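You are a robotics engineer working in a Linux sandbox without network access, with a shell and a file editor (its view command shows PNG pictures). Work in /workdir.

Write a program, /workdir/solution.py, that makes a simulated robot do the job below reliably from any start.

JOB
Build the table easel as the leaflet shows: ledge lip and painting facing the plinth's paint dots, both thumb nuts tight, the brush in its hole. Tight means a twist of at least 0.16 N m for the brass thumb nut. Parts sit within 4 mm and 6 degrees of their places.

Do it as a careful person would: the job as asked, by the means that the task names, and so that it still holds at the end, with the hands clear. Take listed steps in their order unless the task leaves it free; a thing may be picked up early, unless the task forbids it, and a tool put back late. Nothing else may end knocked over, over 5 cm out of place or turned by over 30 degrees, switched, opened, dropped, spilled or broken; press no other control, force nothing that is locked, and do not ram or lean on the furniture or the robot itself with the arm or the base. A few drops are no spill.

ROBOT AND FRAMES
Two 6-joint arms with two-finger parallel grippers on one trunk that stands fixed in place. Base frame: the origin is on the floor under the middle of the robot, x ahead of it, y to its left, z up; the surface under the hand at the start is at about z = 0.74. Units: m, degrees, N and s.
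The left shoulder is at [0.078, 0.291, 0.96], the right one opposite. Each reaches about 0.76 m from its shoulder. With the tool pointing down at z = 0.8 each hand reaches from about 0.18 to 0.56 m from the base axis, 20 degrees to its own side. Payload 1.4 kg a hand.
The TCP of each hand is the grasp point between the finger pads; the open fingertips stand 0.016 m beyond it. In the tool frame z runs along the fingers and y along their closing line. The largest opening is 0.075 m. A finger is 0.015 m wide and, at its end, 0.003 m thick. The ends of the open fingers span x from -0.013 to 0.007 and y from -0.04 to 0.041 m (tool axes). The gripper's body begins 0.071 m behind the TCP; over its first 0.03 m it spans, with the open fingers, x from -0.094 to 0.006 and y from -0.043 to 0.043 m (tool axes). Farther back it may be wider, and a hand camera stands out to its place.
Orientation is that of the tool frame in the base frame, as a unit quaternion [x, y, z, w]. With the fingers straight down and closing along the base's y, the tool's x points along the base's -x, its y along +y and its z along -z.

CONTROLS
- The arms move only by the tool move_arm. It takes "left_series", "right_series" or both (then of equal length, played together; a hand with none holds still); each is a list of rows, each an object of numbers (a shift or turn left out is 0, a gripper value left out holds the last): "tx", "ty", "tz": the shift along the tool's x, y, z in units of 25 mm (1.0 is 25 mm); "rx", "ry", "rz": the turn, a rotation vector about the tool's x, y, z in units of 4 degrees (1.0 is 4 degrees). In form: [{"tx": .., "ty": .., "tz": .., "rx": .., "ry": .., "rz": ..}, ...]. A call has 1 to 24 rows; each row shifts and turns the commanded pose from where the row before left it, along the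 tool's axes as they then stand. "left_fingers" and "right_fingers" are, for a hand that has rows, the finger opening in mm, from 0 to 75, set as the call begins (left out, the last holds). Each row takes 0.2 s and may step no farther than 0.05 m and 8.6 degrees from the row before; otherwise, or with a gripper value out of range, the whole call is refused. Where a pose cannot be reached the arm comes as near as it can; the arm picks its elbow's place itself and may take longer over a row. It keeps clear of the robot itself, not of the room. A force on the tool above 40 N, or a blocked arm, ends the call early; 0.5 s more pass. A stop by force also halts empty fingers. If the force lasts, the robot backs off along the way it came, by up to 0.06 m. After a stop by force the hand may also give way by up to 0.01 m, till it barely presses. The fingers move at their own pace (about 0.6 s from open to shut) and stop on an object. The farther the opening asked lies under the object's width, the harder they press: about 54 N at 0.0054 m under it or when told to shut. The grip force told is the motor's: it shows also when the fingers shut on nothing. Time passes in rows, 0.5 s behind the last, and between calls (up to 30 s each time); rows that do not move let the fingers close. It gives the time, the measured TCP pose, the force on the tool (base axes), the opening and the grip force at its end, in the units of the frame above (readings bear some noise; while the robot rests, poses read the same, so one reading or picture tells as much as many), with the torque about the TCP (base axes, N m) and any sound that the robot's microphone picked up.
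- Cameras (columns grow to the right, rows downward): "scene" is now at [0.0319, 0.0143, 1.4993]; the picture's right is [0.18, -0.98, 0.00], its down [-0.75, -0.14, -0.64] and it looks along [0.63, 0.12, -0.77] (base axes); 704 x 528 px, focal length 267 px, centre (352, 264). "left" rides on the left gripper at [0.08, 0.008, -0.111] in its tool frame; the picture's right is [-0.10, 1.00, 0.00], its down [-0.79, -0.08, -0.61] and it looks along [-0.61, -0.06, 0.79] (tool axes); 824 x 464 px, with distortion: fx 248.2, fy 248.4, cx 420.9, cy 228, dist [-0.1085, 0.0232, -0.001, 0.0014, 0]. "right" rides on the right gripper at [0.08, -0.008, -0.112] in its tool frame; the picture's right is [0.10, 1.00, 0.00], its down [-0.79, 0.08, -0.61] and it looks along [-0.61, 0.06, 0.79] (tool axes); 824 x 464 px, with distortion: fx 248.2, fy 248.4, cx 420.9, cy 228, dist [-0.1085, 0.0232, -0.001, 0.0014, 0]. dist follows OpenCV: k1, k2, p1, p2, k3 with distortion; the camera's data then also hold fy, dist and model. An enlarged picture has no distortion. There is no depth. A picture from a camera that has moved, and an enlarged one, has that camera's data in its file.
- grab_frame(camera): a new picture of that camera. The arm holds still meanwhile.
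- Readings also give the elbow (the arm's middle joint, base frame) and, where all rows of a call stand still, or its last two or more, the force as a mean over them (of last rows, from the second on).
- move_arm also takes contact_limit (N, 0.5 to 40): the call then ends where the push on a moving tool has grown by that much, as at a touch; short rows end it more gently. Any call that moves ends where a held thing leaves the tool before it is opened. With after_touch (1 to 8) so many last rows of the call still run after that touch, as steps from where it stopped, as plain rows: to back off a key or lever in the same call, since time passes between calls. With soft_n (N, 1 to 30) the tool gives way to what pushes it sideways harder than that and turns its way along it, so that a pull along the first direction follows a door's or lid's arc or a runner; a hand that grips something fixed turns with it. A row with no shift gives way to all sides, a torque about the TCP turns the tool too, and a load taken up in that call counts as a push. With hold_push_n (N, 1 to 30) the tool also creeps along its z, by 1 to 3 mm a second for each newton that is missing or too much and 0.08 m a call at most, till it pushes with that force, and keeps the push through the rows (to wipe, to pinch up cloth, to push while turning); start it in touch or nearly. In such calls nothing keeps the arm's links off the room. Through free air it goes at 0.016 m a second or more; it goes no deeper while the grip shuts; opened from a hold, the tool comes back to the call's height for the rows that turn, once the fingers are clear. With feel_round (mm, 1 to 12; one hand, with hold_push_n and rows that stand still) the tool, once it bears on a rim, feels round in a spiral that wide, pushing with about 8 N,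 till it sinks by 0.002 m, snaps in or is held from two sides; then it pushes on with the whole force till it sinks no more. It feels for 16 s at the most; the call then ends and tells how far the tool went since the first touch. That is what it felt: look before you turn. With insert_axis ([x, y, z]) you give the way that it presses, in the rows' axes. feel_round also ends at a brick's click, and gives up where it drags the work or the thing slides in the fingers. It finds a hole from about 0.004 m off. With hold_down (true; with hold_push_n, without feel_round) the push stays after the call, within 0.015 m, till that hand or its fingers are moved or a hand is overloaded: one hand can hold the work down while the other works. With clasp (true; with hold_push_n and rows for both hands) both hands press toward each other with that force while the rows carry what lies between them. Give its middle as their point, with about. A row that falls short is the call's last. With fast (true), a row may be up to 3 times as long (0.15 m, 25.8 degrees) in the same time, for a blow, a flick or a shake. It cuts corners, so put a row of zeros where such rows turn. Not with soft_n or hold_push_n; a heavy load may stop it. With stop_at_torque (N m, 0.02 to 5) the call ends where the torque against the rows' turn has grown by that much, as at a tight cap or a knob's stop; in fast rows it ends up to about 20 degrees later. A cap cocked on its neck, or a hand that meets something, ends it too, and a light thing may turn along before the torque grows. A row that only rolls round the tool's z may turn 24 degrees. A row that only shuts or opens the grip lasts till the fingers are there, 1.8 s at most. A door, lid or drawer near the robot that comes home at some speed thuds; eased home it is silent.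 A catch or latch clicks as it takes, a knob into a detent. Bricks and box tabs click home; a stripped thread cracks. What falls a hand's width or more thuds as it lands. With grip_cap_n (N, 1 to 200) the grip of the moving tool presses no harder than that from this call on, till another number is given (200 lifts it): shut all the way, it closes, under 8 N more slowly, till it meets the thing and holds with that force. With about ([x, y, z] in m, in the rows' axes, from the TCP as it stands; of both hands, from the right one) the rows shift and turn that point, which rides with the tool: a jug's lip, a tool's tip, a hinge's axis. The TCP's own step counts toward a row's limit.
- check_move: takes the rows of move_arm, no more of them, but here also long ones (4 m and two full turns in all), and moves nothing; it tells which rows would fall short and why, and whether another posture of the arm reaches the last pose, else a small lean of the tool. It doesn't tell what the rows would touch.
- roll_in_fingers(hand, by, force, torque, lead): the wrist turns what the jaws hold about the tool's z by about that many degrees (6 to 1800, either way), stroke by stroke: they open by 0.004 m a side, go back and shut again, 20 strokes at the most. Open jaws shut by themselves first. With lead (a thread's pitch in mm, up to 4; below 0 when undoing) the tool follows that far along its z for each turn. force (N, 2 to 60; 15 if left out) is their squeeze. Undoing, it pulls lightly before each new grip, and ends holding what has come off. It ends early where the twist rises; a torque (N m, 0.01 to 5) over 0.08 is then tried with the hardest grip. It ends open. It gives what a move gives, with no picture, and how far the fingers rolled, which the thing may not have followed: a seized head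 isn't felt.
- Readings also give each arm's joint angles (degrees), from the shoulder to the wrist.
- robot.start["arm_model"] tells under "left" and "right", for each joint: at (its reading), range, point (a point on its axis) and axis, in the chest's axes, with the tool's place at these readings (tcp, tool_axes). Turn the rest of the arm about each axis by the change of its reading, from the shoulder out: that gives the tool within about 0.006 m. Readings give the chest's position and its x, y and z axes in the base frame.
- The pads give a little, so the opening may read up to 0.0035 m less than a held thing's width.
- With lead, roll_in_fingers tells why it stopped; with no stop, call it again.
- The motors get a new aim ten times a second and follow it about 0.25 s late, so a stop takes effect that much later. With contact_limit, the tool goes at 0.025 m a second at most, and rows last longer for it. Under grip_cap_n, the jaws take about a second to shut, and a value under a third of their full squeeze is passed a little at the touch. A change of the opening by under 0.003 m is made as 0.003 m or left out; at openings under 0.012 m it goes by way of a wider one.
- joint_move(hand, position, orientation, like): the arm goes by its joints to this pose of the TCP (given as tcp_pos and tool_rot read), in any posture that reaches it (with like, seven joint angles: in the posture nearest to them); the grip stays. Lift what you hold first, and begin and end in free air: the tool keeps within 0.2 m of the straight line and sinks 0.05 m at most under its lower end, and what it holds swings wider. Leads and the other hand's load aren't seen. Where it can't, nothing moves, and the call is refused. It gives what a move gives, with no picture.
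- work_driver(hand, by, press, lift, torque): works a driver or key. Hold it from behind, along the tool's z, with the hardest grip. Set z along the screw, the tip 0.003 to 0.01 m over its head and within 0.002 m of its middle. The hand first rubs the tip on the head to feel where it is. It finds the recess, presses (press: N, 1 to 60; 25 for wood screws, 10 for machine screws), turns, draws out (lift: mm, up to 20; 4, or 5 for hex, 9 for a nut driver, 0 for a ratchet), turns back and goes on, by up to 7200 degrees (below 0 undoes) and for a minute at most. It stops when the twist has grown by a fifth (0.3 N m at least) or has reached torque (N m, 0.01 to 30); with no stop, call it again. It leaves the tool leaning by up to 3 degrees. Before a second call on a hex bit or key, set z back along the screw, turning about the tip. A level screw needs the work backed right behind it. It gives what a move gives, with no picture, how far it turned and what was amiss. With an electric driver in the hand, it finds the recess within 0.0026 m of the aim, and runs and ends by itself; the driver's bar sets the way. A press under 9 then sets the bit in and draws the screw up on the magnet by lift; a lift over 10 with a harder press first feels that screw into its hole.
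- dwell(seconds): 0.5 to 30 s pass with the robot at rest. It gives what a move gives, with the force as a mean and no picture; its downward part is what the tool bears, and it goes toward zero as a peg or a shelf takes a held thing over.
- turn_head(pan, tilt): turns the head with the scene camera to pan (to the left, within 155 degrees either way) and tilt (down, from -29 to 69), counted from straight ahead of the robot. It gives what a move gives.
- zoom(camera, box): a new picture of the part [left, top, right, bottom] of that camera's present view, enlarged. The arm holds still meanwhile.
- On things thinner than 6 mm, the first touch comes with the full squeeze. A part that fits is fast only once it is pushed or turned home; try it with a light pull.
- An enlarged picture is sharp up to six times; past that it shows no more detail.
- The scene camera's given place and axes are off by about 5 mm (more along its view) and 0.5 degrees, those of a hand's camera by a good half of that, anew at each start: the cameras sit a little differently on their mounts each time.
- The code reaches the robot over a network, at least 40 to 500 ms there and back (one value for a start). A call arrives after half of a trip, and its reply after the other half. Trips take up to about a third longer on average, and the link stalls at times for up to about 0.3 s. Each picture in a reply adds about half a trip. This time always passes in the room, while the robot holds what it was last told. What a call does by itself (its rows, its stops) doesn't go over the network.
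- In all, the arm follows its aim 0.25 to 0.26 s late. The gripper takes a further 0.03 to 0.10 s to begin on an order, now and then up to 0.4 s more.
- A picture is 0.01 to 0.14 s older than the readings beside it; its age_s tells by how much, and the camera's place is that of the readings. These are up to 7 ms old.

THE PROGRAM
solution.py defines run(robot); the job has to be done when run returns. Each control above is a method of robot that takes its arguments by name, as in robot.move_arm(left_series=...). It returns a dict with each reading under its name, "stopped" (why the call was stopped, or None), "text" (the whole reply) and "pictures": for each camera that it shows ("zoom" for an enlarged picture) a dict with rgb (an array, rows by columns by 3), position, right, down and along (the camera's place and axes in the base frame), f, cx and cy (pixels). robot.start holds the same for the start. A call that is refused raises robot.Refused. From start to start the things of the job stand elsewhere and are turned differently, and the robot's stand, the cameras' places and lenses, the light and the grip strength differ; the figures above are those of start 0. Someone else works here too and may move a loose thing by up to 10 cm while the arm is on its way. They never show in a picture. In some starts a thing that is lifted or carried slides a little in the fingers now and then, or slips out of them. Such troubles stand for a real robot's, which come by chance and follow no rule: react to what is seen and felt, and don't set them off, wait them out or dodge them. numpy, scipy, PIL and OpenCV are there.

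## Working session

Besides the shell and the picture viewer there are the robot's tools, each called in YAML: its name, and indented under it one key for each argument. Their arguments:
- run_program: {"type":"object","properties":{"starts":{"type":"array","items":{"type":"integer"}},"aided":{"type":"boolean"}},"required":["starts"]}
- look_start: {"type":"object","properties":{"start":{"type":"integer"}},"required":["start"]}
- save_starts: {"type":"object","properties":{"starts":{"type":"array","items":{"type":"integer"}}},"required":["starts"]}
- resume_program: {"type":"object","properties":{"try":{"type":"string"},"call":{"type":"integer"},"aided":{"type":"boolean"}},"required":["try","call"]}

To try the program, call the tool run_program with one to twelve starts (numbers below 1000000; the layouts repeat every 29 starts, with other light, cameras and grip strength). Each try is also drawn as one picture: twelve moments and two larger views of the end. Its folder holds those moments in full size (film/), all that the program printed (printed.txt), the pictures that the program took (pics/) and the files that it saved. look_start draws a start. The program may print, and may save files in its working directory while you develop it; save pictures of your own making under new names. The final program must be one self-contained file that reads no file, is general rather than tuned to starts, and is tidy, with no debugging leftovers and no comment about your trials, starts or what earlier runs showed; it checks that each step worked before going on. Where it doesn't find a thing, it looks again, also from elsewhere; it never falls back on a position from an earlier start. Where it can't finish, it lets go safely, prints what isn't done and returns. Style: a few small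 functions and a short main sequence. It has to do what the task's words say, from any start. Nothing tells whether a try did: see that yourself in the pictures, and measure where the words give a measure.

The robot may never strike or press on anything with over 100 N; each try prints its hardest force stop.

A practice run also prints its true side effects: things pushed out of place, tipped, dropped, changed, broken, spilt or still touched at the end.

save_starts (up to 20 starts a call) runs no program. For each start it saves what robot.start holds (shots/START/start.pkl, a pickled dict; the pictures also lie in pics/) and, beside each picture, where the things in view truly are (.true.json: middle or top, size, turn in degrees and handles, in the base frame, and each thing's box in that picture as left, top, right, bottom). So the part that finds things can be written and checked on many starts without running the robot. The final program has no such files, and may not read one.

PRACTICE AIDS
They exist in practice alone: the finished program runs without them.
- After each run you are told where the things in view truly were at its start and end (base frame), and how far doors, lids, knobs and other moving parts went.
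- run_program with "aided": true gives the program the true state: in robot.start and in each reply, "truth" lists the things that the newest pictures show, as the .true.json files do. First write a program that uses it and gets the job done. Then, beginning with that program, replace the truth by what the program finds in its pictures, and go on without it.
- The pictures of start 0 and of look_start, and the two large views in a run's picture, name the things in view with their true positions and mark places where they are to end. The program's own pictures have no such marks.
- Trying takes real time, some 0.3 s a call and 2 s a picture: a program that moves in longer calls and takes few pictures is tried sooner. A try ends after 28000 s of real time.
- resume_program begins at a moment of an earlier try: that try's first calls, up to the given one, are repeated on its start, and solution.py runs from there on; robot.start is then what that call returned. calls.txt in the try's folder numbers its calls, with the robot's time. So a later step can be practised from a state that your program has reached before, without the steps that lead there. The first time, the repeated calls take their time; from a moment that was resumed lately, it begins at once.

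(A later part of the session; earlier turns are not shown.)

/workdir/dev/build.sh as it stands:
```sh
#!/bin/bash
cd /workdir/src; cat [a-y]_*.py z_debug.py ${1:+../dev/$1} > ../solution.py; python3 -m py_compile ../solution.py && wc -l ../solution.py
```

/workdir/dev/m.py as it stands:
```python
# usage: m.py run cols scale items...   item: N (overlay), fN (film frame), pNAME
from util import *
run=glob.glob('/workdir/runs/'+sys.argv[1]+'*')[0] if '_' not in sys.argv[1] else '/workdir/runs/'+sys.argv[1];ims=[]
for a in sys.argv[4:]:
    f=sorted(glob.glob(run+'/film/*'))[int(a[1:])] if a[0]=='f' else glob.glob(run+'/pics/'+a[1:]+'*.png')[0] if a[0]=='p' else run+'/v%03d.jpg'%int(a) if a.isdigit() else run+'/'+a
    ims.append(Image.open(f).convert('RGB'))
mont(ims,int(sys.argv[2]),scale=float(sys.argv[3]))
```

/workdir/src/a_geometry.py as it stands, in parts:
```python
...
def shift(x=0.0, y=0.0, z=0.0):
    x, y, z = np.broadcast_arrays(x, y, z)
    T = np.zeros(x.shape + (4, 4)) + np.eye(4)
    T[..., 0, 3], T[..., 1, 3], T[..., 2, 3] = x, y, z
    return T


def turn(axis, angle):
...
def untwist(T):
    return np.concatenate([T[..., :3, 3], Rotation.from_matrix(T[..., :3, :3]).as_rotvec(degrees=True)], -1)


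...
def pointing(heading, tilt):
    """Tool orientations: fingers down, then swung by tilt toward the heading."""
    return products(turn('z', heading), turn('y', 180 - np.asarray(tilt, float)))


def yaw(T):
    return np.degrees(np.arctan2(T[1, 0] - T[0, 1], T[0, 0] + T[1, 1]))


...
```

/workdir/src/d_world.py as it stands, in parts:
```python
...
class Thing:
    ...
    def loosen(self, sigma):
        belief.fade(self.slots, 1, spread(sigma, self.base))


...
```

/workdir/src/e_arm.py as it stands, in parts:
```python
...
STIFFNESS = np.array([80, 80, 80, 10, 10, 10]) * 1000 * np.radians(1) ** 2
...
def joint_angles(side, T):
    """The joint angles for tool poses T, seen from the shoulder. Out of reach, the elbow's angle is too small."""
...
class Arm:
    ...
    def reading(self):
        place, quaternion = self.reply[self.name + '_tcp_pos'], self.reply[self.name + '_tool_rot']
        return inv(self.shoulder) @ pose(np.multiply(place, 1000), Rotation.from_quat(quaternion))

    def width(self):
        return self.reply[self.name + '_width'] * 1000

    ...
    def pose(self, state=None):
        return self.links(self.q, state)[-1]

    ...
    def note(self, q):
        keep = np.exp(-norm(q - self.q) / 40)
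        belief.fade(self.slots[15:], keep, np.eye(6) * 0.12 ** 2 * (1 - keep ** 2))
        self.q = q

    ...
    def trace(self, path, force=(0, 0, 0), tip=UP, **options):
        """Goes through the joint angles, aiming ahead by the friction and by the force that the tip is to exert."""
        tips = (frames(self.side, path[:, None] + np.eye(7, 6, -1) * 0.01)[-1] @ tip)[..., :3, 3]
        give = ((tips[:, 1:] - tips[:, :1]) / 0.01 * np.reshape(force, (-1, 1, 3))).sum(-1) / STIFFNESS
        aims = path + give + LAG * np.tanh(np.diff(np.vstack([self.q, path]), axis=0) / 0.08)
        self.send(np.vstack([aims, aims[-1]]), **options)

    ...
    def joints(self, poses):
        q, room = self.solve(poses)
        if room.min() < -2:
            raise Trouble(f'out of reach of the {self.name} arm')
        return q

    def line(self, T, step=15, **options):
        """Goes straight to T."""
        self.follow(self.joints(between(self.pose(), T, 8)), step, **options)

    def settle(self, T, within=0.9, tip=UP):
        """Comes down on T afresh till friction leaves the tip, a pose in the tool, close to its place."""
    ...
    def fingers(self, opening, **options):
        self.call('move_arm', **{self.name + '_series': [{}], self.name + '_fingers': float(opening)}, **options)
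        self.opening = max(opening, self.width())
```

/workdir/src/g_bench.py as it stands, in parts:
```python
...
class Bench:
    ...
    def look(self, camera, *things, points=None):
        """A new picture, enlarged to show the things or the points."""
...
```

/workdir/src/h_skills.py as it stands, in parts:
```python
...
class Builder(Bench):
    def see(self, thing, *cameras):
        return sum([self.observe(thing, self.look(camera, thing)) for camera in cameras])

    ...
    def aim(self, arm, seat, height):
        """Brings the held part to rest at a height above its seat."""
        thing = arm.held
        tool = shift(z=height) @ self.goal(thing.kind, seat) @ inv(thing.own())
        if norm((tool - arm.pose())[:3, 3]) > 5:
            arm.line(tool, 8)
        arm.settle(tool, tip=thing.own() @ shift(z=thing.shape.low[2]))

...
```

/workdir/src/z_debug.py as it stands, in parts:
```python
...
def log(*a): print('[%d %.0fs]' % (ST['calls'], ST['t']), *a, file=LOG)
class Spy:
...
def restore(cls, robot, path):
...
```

resume_program:
  try: "023_start15"
  call: 539

```text
start 15: the program ran to its end; ended at 1237 s after 89 calls; force stops 0; side effects: none; picture: runs/025_start15/film.png
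truly, at the start (base frame, m): easel upright middle [0.375, -0.258, 0.764], turned -80.0 degrees; square spacer middle [0.336, -0.154, 0.76], turned -88.0 degrees; easel upright middle [0.435, -0.258, 0.764], turned -80.0 degrees; square spacer middle [0.491, -0.312, 0.76], turned -105.0 degrees; easel ledge middle [0.355, 0.344, 0.766], turned -93.0 degrees; painted canvas middle [0.582, 0.331, 0.798], turned -93.0 degrees; grooved clamp bar middle [0.436, 0.369, 0.764], turned -103.0 degrees; top rail middle [0.506, 0.335, 0.761], turned -93.0 degrees; chubby brush middle [0.575, -0.315, 0.815], turned -90.0 degrees; brass thumb nut middle [0.48, -0.109, 0.747], turned 41.0 degrees; brass thumb nut middle [0.661, -0.29, 0.747], turned 60.0 degrees; easel plinth middle [0.475, 0.045, 0.753], turned -90.0 degrees; upright board middle [0.455, -0.255, 0.755], turned -90.0 degrees; ledge board middle [0.451, 0.338, 0.751], turned -93.0 degrees
truly, at the end (base frame, m): easel upright middle [0.4, 0.129, 0.849], turned -1.0 degrees; easel upright middle [0.397, -0.041, 0.849], turned 0.0 degrees; easel ledge middle [0.387, 0.044, 0.8], turned -91.0 degrees; painted canvas middle [0.398, 0.045, 0.848], turned -91.0 degrees; grooved clamp bar middle [0.397, 0.045, 0.901], turned 89.0 degrees; top rail middle [0.398, 0.045, 0.931], turned -91.0 degrees; chubby brush middle [0.575, -0.315, 0.815], turned -90.0 degrees; brass thumb nut middle [0.396, -0.04, 0.944], turned 112.0 degrees; brass thumb nut middle [0.661, -0.29, 0.747], turned 60.0 degrees; easel plinth middle [0.373, 0.043, 0.753], turned -91.0 degrees; upright board middle [0.455, -0.255, 0.755], turned -90.0 degrees; easel leaflet middle [0.788, 0.018, 0.873], turned -93.0 degrees
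```

```bash
cd /workdir; dev/lg 025_start15 | cut -c1-200; cat runs/025_start15/printed.txt | tail -3
```

```text
[545 1009s] 0 e [-1.1 0.1 5.4] [-1.4 1.6 5.7] [1.4 -0.4 5.6] w 26.6 g 12.9 [-0.03, -0.01, 0.04] [-0.05, 0.04, -0.01] [1.8, 0.9, 2.3] h -60.0 None
[552 1029s] 1 e [-0.9 0.8 3.7] [-0.7 1.0 3.8] [-0.5 0.5 3.8] w 26.6 g 12.2 [0.01, 0.0, -0.05] [-0.03, -0.01, 0.03] [-3.7, -2.1, 0.2] h -59.5 None
[555 1031s] nut [392.3 -36.9 950.2]
[560 1050s] 2 e [-1.6 0.4 3.1] [-1.5 1.4 3.6] [-0.2 0.1 3.2] w 26.6 g 11.4 [-0.02, -0.02, 0.05] [0.01, -0.05, 0.04] [-3.1, -2.7, 0.6] h -59.9 None
[567 1070s] 3 e [-0.5 0.5 2.3] [-0.6 2.1 2.9] [-0.5 1.4 2.5] w 26.6 g 12.4 [0.03, 0.01, -0.02] [-0.01, 0.0, 0.08] [0.0, 0.2, 0.7] h -59.7 None
[570 1073s] nut [392.6 -35.9 949.2]
[575 1091s] 4 e [-2.1 1.2 3.1] [-1.1 2.2 3.6] [0.1 0.7 3.7] w 26.8 g 12.8 [0.01, -0.04, 0.03] [-0.02, -0.03, 0.04] [-0.2, -1.1, -0.1] h -59.8 None
[581 1109s] 5 e [-0.2 1.4 3.5] [-0.2 2.2 3.6] [-3.2 -2.1 3.6] w 27.1 g 7.6 [0.01, -0.01, -0.04] [-0.05, 0.08, 0.08] [-3.3, -2.3, -0.2] h -59.8 None
[584 1112s] nut [391.1 -39.1 948.2]
[589 1130s] 6 e [-0.8 2.0 3.4] [-1.0 2.6 3.8] [0.4 2.0 3.0] w 26.6 g 12.4 [0.01, 0.01, -0.02] [-0.01, -0.06, 0.01] [-3.0, -2.9, -0.6] h -59.8 None
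[596 1150s] 7 e [0.0 1.8 2.9] [-0.6 3.3 2.7] [-0.5 3.3 2.5] w 26.8 g 7.2 [0.01, -0.03, -0.01] [0.02, -0.03, 0.07] [-2.8, -2.1, 0.1] h -59.8 None
[599 1152s] nut [392.0 -36.1 947.3]
[604 1172s] 8 e [-0.8 2.5 3.9] [-1.6 2.7 3.5] [-0.0 1.2 3.4] w 26.6 g 12.3 [-0.02, 0.07, -0.06] [0.01, -0.06, 0.03] [-4.9, -3.5, 0.6] h -60.0 None
[611 1191s]    REPLY move_arm stopped in row 9 (right hand): the torque grew by the amount asked; the commanded pose is now the measured one {'stopped in row 9 (right han
[611 1191s] 9 e [0.1 2.7 3.9] [1.0 4.4 3.2] [0.4 -1.6 2.9] w 26.8 g 7.6 [-0.01, -0.01, -0.04] [-0.05, -0.01, -0.05] [2.0, 2.5, 0.9] h -23.0 the right arm stopped: stopped
[614 1193s] nut [391.3 -37.2 946.3]
[614 1193s] SAVED stop9
[619 1216s] 10 e [-1.8 0.5 0.0] [-1.6 0.6 1.0] [0.5 -2.0 0.3] w 26.6 g 11.8 [-0.03, 0.04, 0.0] [0.03, -0.08, 0.04] [-4.8, -5.0, 0.0] h -59.7 None
[625 1234s]    REPLY move_arm stopped in row 20 (right hand): the torque grew by the amount asked; the commanded pose is now the measured one {'stopped in row 20 (right h
[625 1234s] 11 e [-1.1 0.6 0.5] [-1.1 0.6 0.9] [-1.2 -0.8 0.8] w 27.3 g 9.6 [0.0, -0.03, -0.02] [-0.01, 0.04, 0.0] [2.4, 1.8, 2.0] h -27.4 the right arm stopped: stopped 
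[628 1237s] nut [391.0 -37.0 945.1]
[628 1237s] SAVED stop11
```

```bash
cd /workdir; cat > dev/e3.py <<'E'
def run(robot):
    robot=Spy(robot)
    try:
        b=restore(Builder,robot,'/workdir/runs/025_start15/stop11.state')
        thing=b.parts[10];arm=b.arms[1];seat=b.seat_now
        c=thing.pose()[:3,3]
        def tool(h,tilt): return shift(*c)@shift(z=2.5)@pointing(h,tilt)@shift(z=-11)
        arm.fingers(42,grip_cap_n=200.0)
        arm.trace(arm.joints(tool(np.linspace(-27,115,20),13)))
        for by,f,tq in ((120,10,.25),(120,10,.25),(60,10,.35),(60,10,.5),(60,10,.7)):
            T=tool(115,0)[0];arm.line(T,5);arm.settle(T)
            p0=arm.pose();q0=arm.q
            r=robot.roll_in_fingers(hand='right',by=by,force=f,lead=1.0,torque=tq)
            arm.reply=r;arm.note(np.array(r['right_joint angles'])[[0,1,3,4,5,6]]);arm.aim=arm.reading()
            log(tq,r['text'] if tq==.25 else {k:v for k,v in r.items() if not k.startswith(('left','right','chest','text','head'))},untwist(inv(p0)@arm.pose()),arm.q-q0,arm.width())
            thing.loosen([1,1,1,1,1,0]);b.see(thing,b.arms[0].camera);log('nut',thing.pose()[:3,3])
            b.look(b.arms[0].camera,thing)
            arm.fingers(42)
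    except Exception: log(traceback.format_exc());print('EXC')
E
dev/build.sh e3.py
```

```text
1354 ../solution.py
```

resume_program:
  try: "025_start15"
  call: 628

```text
start 15: the program ran to its end; ended at 1392 s after 47 calls; force stops 0; side effects: none; picture: runs/026_start15/film.png
truly, at the start (base frame, m): easel upright middle [0.375, -0.258, 0.764], turned -80.0 degrees; square spacer middle [0.336, -0.154, 0.76], turned -88.0 degrees; easel upright middle [0.435, -0.258, 0.764], turned -80.0 degrees; square spacer middle [0.491, -0.312, 0.76], turned -105.0 degrees; easel ledge middle [0.355, 0.344, 0.766], turned -93.0 degrees; painted canvas middle [0.582, 0.331, 0.798], turned -93.0 degrees; grooved clamp bar middle [0.436, 0.369, 0.764], turned -103.0 degrees; top rail middle [0.506, 0.335, 0.761], turned -93.0 degrees; chubby brush middle [0.575, -0.315, 0.815], turned -90.0 degrees; brass thumb nut middle [0.48, -0.109, 0.747], turned 41.0 degrees; brass thumb nut middle [0.661, -0.29, 0.747], turned 60.0 degrees; easel plinth middle [0.475, 0.045, 0.753], turned -90.0 degrees; upright board middle [0.455, -0.255, 0.755], turned -90.0 degrees; ledge board middle [0.451, 0.338, 0.751], turned -93.0 degrees
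truly, at the end (base frame, m): easel upright middle [0.448, 0.121, 0.849], turned -19.0 degrees; easel upright middle [0.392, -0.039, 0.849], turned -18.0 degrees; easel ledge middle [0.41, 0.045, 0.8], turned -109.0 degrees; painted canvas middle [0.42, 0.042, 0.848], turned -110.0 degrees; grooved clamp bar middle [0.421, 0.041, 0.901], turned 71.0 degrees; top rail middle [0.421, 0.04, 0.931], turned -110.0 degrees; chubby brush middle [0.575, -0.315, 0.815], turned -90.0 degrees; brass thumb nut middle [0.392, -0.039, 0.943], turned -120.0 degrees; brass thumb nut middle [0.661, -0.29, 0.747], turned 60.0 degrees; easel plinth middle [0.396, 0.05, 0.753], turned -108.0 degrees; upright board middle [0.455, -0.255, 0.755], turned -90.0 degrees; easel leaflet middle [0.788, 0.018, 0.873], turned -93.0 degrees; ledge board middle [0.451, 0.354, 0.751], turned -100.0 degrees
```

```bash
cd /workdir; dev/lg 026_start15 "^left\|^chest\|^head\|right_elbow\|settle" | cut -c1-420
```

```text
[636 1262s] 0.25 time_s: 1262.5
right_tcp_pos: [0.395, -0.0373, 0.957]
right_tool_rot: [0.054, 0.998, 0.012, 0.016]
right_ft_force: [2.5, 2.6, 0.1]
right_mean force: [3.74, 2.59, 1.27]
right_moment: [0.04, -0.05, 0.03]
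right_width: 0.0422
right_grip_force: 0.0
right_joint angles: [34.3, 43.0, 0.0, 50.4, 84.3, 90.0, 40.5]
fingers rolled: 120.0
strokes: 2 [2.4 0.8 0.9 0.3 -0.3 119.1] [-9.7 5.9 -9.5 3.4 0.2 109.4] 42.2
[637 1262s] nut [390.5 -37.7 945.2]
[645 1307s]    REPLY roll_in_fingers the arm has no room for the strokes {}
[645 1307s] 0.25 time_s: 1306.8
right_tcp_pos: [0.3962, -0.0352, 0.9583]
right_tool_rot: [-0.366, 0.93, 0.013, 0.027]
right_ft_force: [2.0, 2.2, 2.7]
right_moment: [-0.02, -0.01, 0.0]
right_width: 0.0275
right_grip_force: 12.2
right_joint angles: [38.4, 47.0, 0.0, 42.9, 86.8, 89.4, -4.6]
fingers rolled: 43.0
strokes: 4
stopped: the arm has no room for the strokes [4.6 -3.5 3.4 0.6 -1.0 69.8] [-5.8 9.9 -16.2 5.3 -0.2 64.0] 27.5
[646 1307s] nut [390.8 -37.5 945.2]
[654 1328s] 0.35 {'stopped': None, 'time_s': 1328.5, 'fingers rolled': 60.0, 'strokes': 1, 'pictures': {}} [-1.3 -3.6 -4.6 1.6 -1.5 59.3] [-4.0 9.0 -16.7 5.6 0.1 55.3] 42
[655 1328s] nut [391.1 -37.1 945.6]
[663 1370s]    REPLY roll_in_fingers the arm has no room for the strokes {}
[663 1370s] 0.5 {'stopped': 'the arm has no room for the strokes', 'time_s': 1369.6, 'fingers rolled': 33.0, 'strokes': 4, 'pictures': {}} [4.3 -0.8 9.0 -0.5 -0.5 59.0] [
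[664 1370s] nut [390.6 -37.9 945.2]
[672 1390s] 0.7 {'stopped': None, 'time_s': 1390.3, 'fingers rolled': 60.0, 'strokes': 1, 'pictures': {}} [-1.1 -3.5 -2.3 1.2 -1.4 59.7] [-4.2 9.2 -16.5 5.6 -0.1 55.5] 42
[673 1390s] nut [390.5 -36.3 943.7]
```

```bash
cd /workdir/dev; python3 m.py 026_start15 3 0.5 1 3 5 7 9 f11; sed -n 629,680p ../runs/026_start15/calls.txt | grep roll
```

```text
636 1262.5 s roll_in_fingers
645 1306.8 s roll_in_fingers
654 1328.5 s roll_in_fingers
663 1369.6 s roll_in_fingers
672 1390.3 s roll_in_fingers
```

View /tmp/m.png

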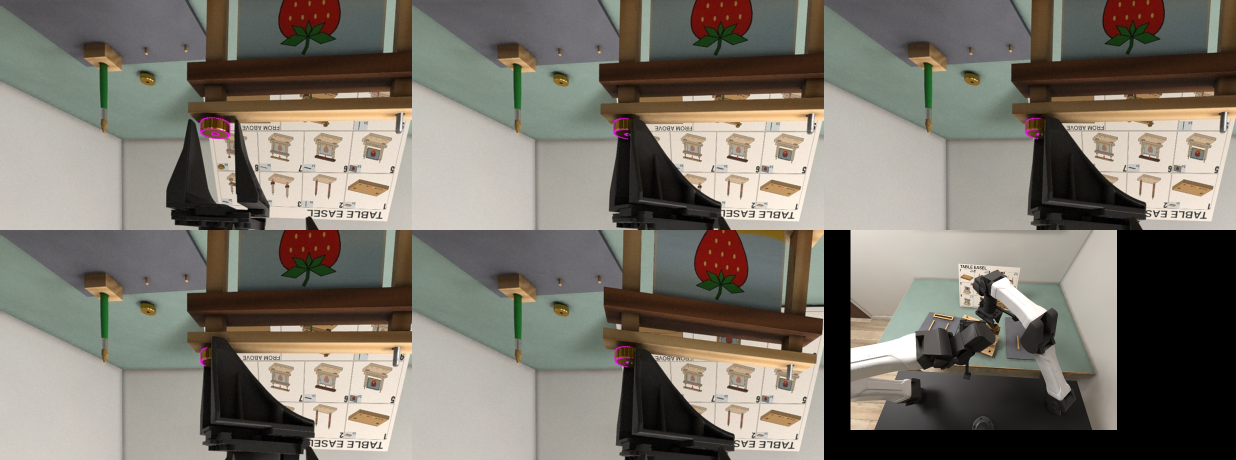

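```bash
cd /workdir; cat > dev/e3.py <<'E'
def run(robot):
    robot=Spy(robot)
    try:
        b=restore(Builder,robot,'/workdir/runs/025_start15/stop11.state')
        thing=b.parts[10];arm=b.arms[1];seat=b.seat_now;rail=b.parts[4]
        c=thing.pose()[:3,3]
        def tool(h,tilt=13): return shift(*c)@shift(z=1.5)@pointing(h,tilt)@shift(z=-11)
        arm.fingers(42,grip_cap_n=200.0);h=-27;hot=0
        for k in range(2):
            arm.trace(arm.joints(tool(np.linspace(h,115,20))))
            arm.fingers(0);h=115;m=0
            while h>-55 and hot<12:
                st=2 if m>.13 else 5
                arm.trace(arm.joints(tool(np.linspace(h,h-st,3)[1:])));h-=st
                M=arm.reply['right_moment'];m=M[2]
                J=(arm.joints(tool(h-.5))-arm.joints(tool(h+.5)))[0];d=joint_angles(1,arm.aim)-arm.q
                tq=(J*d*STIFFNESS).sum()/np.radians(1)/1000
                ry=''
                if m>.13: hot+=1;rail.loosen([1,1,0,0,0,2]);b.see(rail,b.arms[0].camera);ry='rail %.1f'%yaw(rail.pose())
                log(k,h,'%.1f'%(yaw(arm.pose()@turn('y',180))-h),'m %.2f tq %.2f'%(m,tq),arm.reply['right_ft_force'],ry)
            if hot>=12: break
            arm.trace(arm.q[None]);arm.fingers(42)
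    except Exception: log(traceback.format_exc());print('EXC')
E
dev/build.sh e3.py
```

```text
1358 ../solution.py
```

resume_program:
  try: "025_start15"
  call: 628

```text
start 15: the program ran to its end; ended at 1337 s after 72 calls; force stops 0; side effects: easel nut is still touched; picture: runs/027_start15/film.png
truly, at the start (base frame, m): easel upright middle [0.375, -0.258, 0.764], turned -80.0 degrees; square spacer middle [0.336, -0.154, 0.76], turned -88.0 degrees; easel upright middle [0.435, -0.258, 0.764], turned -80.0 degrees; square spacer middle [0.491, -0.312, 0.76], turned -105.0 degrees; easel ledge middle [0.355, 0.344, 0.766], turned -93.0 degrees; painted canvas middle [0.582, 0.331, 0.798], turned -93.0 degrees; grooved clamp bar middle [0.436, 0.369, 0.764], turned -103.0 degrees; top rail middle [0.506, 0.335, 0.761], turned -93.0 degrees; chubby brush middle [0.575, -0.315, 0.815], turned -90.0 degrees; brass thumb nut middle [0.48, -0.109, 0.747], turned 41.0 degrees; brass thumb nut middle [0.661, -0.29, 0.747], turned 60.0 degrees; easel plinth middle [0.475, 0.045, 0.753], turned -90.0 degrees; upright board middle [0.455, -0.255, 0.755], turned -90.0 degrees; ledge board middle [0.451, 0.338, 0.751], turned -93.0 degrees
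truly, at the end (base frame, m): easel upright middle [0.401, 0.128, 0.849], turned -1.0 degrees; easel upright middle [0.396, -0.042, 0.849], turned -3.0 degrees; easel ledge middle [0.387, 0.044, 0.8], turned -91.0 degrees; painted canvas middle [0.398, 0.044, 0.848], turned -91.0 degrees; grooved clamp bar middle [0.398, 0.043, 0.901], turned 88.0 degrees; top rail middle [0.399, 0.043, 0.931], turned -93.0 degrees; chubby brush middle [0.575, -0.315, 0.815], turned -90.0 degrees; brass thumb nut middle [0.395, -0.042, 0.943], turned -109.0 degrees; brass thumb nut middle [0.661, -0.29, 0.747], turned 60.0 degrees; easel plinth middle [0.373, 0.043, 0.753], turned -91.0 degrees; upright board middle [0.455, -0.255, 0.755], turned -90.0 degrees; easel leaflet middle [0.788, 0.018, 0.873], turned -93.0 degrees
```

```bash
cd /workdir; dev/lg 027_start15 | cut -c1-120
```

```text
[632 1246s] 0 110 0.5 m 0.09 tq 0.17 [2.9, 1.6, 1.5] 
[633 1248s] 0 105 0.4 m 0.06 tq 0.15 [3.7, 3.0, 1.8] 
[634 1249s] 0 100 0.4 m 0.05 tq 0.08 [4.1, 2.3, 2.6] 
[635 1251s] 0 95 0.5 m 0.09 tq 0.14 [3.0, 1.7, 1.7] 
[636 1252s] 0 90 0.5 m 0.06 tq 0.16 [3.1, 0.8, 3.4] 
[637 1253s] 0 85 0.5 m 0.05 tq 0.14 [2.1, 2.1, 2.6] 
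[638 1255s] 0 80 0.6 m 0.02 tq 0.15 [2.8, 1.8, 2.4] 
[639 1256s] 0 75 0.6 m 0.06 tq 0.16 [5.3, 2.7, 3.6] 
[640 1258s] 0 70 0.6 m 0.05 tq 0.19 [1.0, 0.3, 0.5] 
[641 1259s] 0 65 0.7 m 0.01 tq 0.22 [3.8, 1.1, 2.0] 
[642 1260s] 0 60 0.7 m 0.06 tq 0.20 [0.9, 0.2, 0.4] 
[643 1262s] 0 55 0.7 m 0.03 tq 0.20 [2.8, 1.3, 1.6] 
[644 1263s] 0 50 0.7 m 0.09 tq 0.17 [1.8, 1.2, 1.2] 
[645 1265s] 0 45 0.6 m 0.09 tq 0.16 [2.6, 1.0, 0.4] 
[646 1266s] 0 40 0.6 m 0.05 tq 0.14 [2.5, 1.3, 1.0] 
[647 1267s] 0 35 0.6 m 0.05 tq 0.17 [2.8, 2.3, 0.2] 
[648 1269s] 0 30 0.5 m 0.06 tq 0.17 [-2.0, -1.7, -2.4] 
[649 1270s] 0 25 0.5 m 0.06 tq 0.18 [0.2, -1.8, 0.0] 
[650 1272s] 0 20 0.6 m 0.05 tq 0.22 [0.2, -0.3, -1.4] 
[651 1273s] 0 15 0.9 m 0.05 tq 0.30 [-1.2, -2.9, -0.5] 
[652 1274s] 0 10 0.8 m 0.08 tq 0.32 [-2.6, -2.3, -0.1] 
[653 1276s] 0 5 0.9 m 0.06 tq 0.37 [-2.5, -2.8, -1.6] 
[654 1277s] 0 0 0.5 m 0.07 tq 0.33 [-1.7, -1.8, -0.1] 
[655 1279s] 0 -5 0.8 m 0.05 tq 0.44 [-2.0, -1.1, -0.1] 
[656 1280s] 0 -10 0.4 m 0.05 tq 0.26 [-1.8, -1.4, -0.2] 
[657 1281s] 0 -15 0.7 m 0.07 tq 0.39 [-2.7, -2.3, -0.9] 
[658 1283s] 0 -20 0.9 m 0.07 tq 0.53 [-0.4, -1.1, 0.3] 
[659 1284s] 0 -25 0.7 m 0.06 tq 0.57 [-1.3, -1.4, -0.2] 
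[661 1286s] 0 -30 1.4 m 0.23 tq 0.73 [-0.4, -1.2, -0.5] rail -0.5
[662 1288s] 0 -32 0.5 m 0.04 tq 0.57 [-2.5, -2.8, -0.1] 
[663 1289s] 0 -37 0.6 m 0.06 tq 0.52 [-2.3, -2.9, -0.2] 
[664 1290s] 0 -42 0.7 m 0.07 tq 0.53 [-1.7, -1.5, 0.0] 
[665 1292s] 0 -47 0.5 m 0.04 tq 0.55 [-3.6, -2.9, -0.8] 
[666 1293s] 0 -52 0.5 m 0.04 tq 0.54 [-1.8, -0.7, 1.0] 
[667 1295s] 0 -57 0.5 m 0.07 tq 0.48 [2.2, 2.2, 2.0] 
[673 1309s] 1 110 0.6 m 0.03 tq 0.19 [5.0, 4.4, 3.0] 
[674 1311s] 1 105 0.7 m 0.06 tq 0.30 [2.2, 1.5, 1.5] 
[675 1312s] 1 100 0.8 m 0.08 tq 0.40 [3.7, 1.7, 2.3] 
[676 1313s] 1 95 0.8 m 0.08 tq 0.31 [5.2, 3.0, 3.7] 
[677 1315s] 1 90 0.9 m 0.10 tq 0.31 [3.7, 1.4, 2.1] 
[679 1316s] 1 85 1.3 m 0.15 tq 0.38 [2.5, 2.9, 1.9] rail -1.6
[680 1318s] 1 83 1.3 m 0.13 tq 0.22 [3.2, 2.3, 2.6] 
[682 1320s] 1 78 1.7 m 0.16 tq 0.35 [2.4, 1.2, 1.7] rail -1.8
[684 1321s] 1 76 1.5 m 0.20 tq 0.30 [1.9, 0.8, 0.5] rail -1.9
[686 1323s] 1 74 1.9 m 0.18 tq 0.39 [1.9, 1.5, 0.8] rail -2.0
[688 1325s] 1 72 2.0 m 0.21 tq 0.36 [3.9, 2.3, 1.8] rail -2.2
[690 1327s] 1 70 1.9 m 0.27 tq 0.37 [2.2, -0.1, 1.5] rail -2.3
[692 1329s] 1 68 2.2 m 0.29 tq 0.40 [1.7, 0.7, 0.3] rail -2.4
[694 1331s] 1 66 2.2 m 0.30 tq 0.42 [1.7, 0.7, 1.8] rail -2.5
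[696 1333s] 1 64 2.4 m 0.34 tq 0.43 [1.1, -0.1, 0.3] rail -2.6
[698 1335s] 1 62 2.5 m 0.29 tq 0.46 [1.5, 0.7, 0.8] rail -2.7
[700 1337s] 1 60 2.3 m 0.30 tq 0.42 [1.2, 0.5, 0.5] rail -2.5
```

```bash
cd /workdir; cat > dev/e3.py <<'E'
def run(robot):
    robot=Spy(robot)
    try:
        b=restore(Builder,robot,'/workdir/runs/025_start15/stop11.state')
        thing=b.parts[10];arm=b.arms[1];rail=b.parts[4]
        arm.reply=robot.start;arm.q=np.array(arm.reply['right_joint angles'])[[0,1,3,4,5,6]];arm.aim=arm.reading()
        c=thing.pose()[:3,3]
        def tool(h,tilt=13): return shift(*c)@shift(z=1.5)@pointing(h,tilt)@shift(z=-11)
        def go(h,n,st):
            for i in range(n):
                arm.trace(arm.joints(tool(np.linspace(h,h-st,3)[1:])));h-=st
                rail.loosen([2,2,0,0,0,3]);b.see(rail,b.arms[0].camera)
                log(h,'%.1f'%(yaw(arm.pose()@turn('y',180))-h),'m %.2f'%arm.reply['right_moment'][2],arm.reply['right_ft_force'],'rail %.1f'%yaw(rail.pose()))
        arm.trace(arm.q[None]);arm.fingers(42)
        arm.aim=arm.aim@turn('z',2)
        arm.trace(arm.joints(tool(np.linspace(60,100,8))));arm.fingers(0)
        go(100,20,3)
        arm.trace(arm.q[None]);arm.fingers(42)
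    except Exception: log(traceback.format_exc());print('EXC')
E
dev/build.sh e3.py
```

```text
1354 ../solution.py
```

resume_program:
  try: "027_start15"
  call: 699

```text
start 15: the program ran to its end; ended at 1383 s after 46 calls; force stops 0; side effects: none; picture: runs/028_start15/film.png
truly, at the start (base frame, m): easel upright middle [0.375, -0.258, 0.764], turned -80.0 degrees; square spacer middle [0.336, -0.154, 0.76], turned -88.0 degrees; easel upright middle [0.435, -0.258, 0.764], turned -80.0 degrees; square spacer middle [0.491, -0.312, 0.76], turned -105.0 degrees; easel ledge middle [0.355, 0.344, 0.766], turned -93.0 degrees; painted canvas middle [0.582, 0.331, 0.798], turned -93.0 degrees; grooved clamp bar middle [0.436, 0.369, 0.764], turned -103.0 degrees; top rail middle [0.506, 0.335, 0.761], turned -93.0 degrees; chubby brush middle [0.575, -0.315, 0.815], turned -90.0 degrees; brass thumb nut middle [0.48, -0.109, 0.747], turned 41.0 degrees; brass thumb nut middle [0.661, -0.29, 0.747], turned 60.0 degrees; easel plinth middle [0.475, 0.045, 0.753], turned -90.0 degrees; upright board middle [0.455, -0.255, 0.755], turned -90.0 degrees; ledge board middle [0.451, 0.338, 0.751], turned -93.0 degrees
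truly, at the end (base frame, m): easel upright middle [0.433, 0.125, 0.849], turned -15.0 degrees; easel upright middle [0.386, -0.038, 0.849], turned -17.0 degrees; easel ledge middle [0.399, 0.047, 0.8], turned -106.0 degrees; painted canvas middle [0.41, 0.044, 0.848], turned -106.0 degrees; grooved clamp bar middle [0.41, 0.043, 0.901], turned 73.0 degrees; top rail middle [0.411, 0.043, 0.931], turned -107.0 degrees; chubby brush middle [0.575, -0.315, 0.815], turned -90.0 degrees; brass thumb nut middle [0.386, -0.039, 0.943], turned -146.0 degrees; brass thumb nut middle [0.661, -0.29, 0.747], turned 60.0 degrees; easel plinth middle [0.385, 0.05, 0.753], turned -105.0 degrees; upright board middle [0.455, -0.255, 0.755], turned -90.0 degrees; easel leaflet middle [0.788, 0.018, 0.873], turned -93.0 degrees
```

```bash
cd /workdir; dev/lg 028_start15 | cut -c1-120
```

```text
[634 1344s] 97 1.0 m 0.20 [3.3, 2.2, 1.5] rail -2.5
[636 1346s] 94 1.9 m 0.35 [1.4, 0.9, 0.9] rail -3.0
[638 1348s] 91 1.9 m 0.34 [2.0, 0.0, 2.0] rail -3.0
[640 1350s] 88 1.8 m 0.25 [0.9, 0.4, 0.5] rail -2.8
[642 1352s] 85 1.2 m 0.23 [-0.3, -0.6, -0.6] rail -2.5
[644 1354s] 82 1.6 m 0.32 [3.0, 1.6, 2.1] rail -2.8
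[646 1356s] 79 2.4 m 0.40 [3.6, 1.0, 2.3] rail -3.1
[648 1358s] 76 2.7 m 0.46 [1.3, 0.8, 1.1] rail -3.4
[650 1360s] 73 2.9 m 0.50 [2.5, 0.3, 1.0] rail -3.6
[652 1361s] 70 2.9 m 0.54 [3.0, -0.2, 1.0] rail -4.1
[654 1363s] 67 3.5 m 0.55 [3.3, 0.5, 1.6] rail -4.5
[656 1365s] 64 3.7 m 0.59 [2.5, 0.5, 3.2] rail -5.2
[658 1367s] 61 4.0 m 0.65 [1.2, -0.1, -0.4] rail -5.6
[660 1369s] 58 4.1 m 0.62 [0.6, -0.4, 0.7] rail -6.9
[662 1371s] 55 4.2 m 0.68 [2.4, 1.1, 1.8] rail -7.7
[664 1373s] 52 4.7 m 0.76 [2.4, 1.2, 3.5] rail -7.8
[666 1375s] 49 3.7 m 0.57 [2.1, 1.6, 3.4] rail -10.8
[668 1376s] 46 3.7 m 0.59 [-1.0, -0.5, 0.1] rail -13.1
[670 1378s] 43 3.2 m 0.50 [-0.1, 0.3, -1.2] rail -16.2
[672 1380s] 40 3.8 m 0.61 [0.6, 1.9, 2.0] rail -17.9
```

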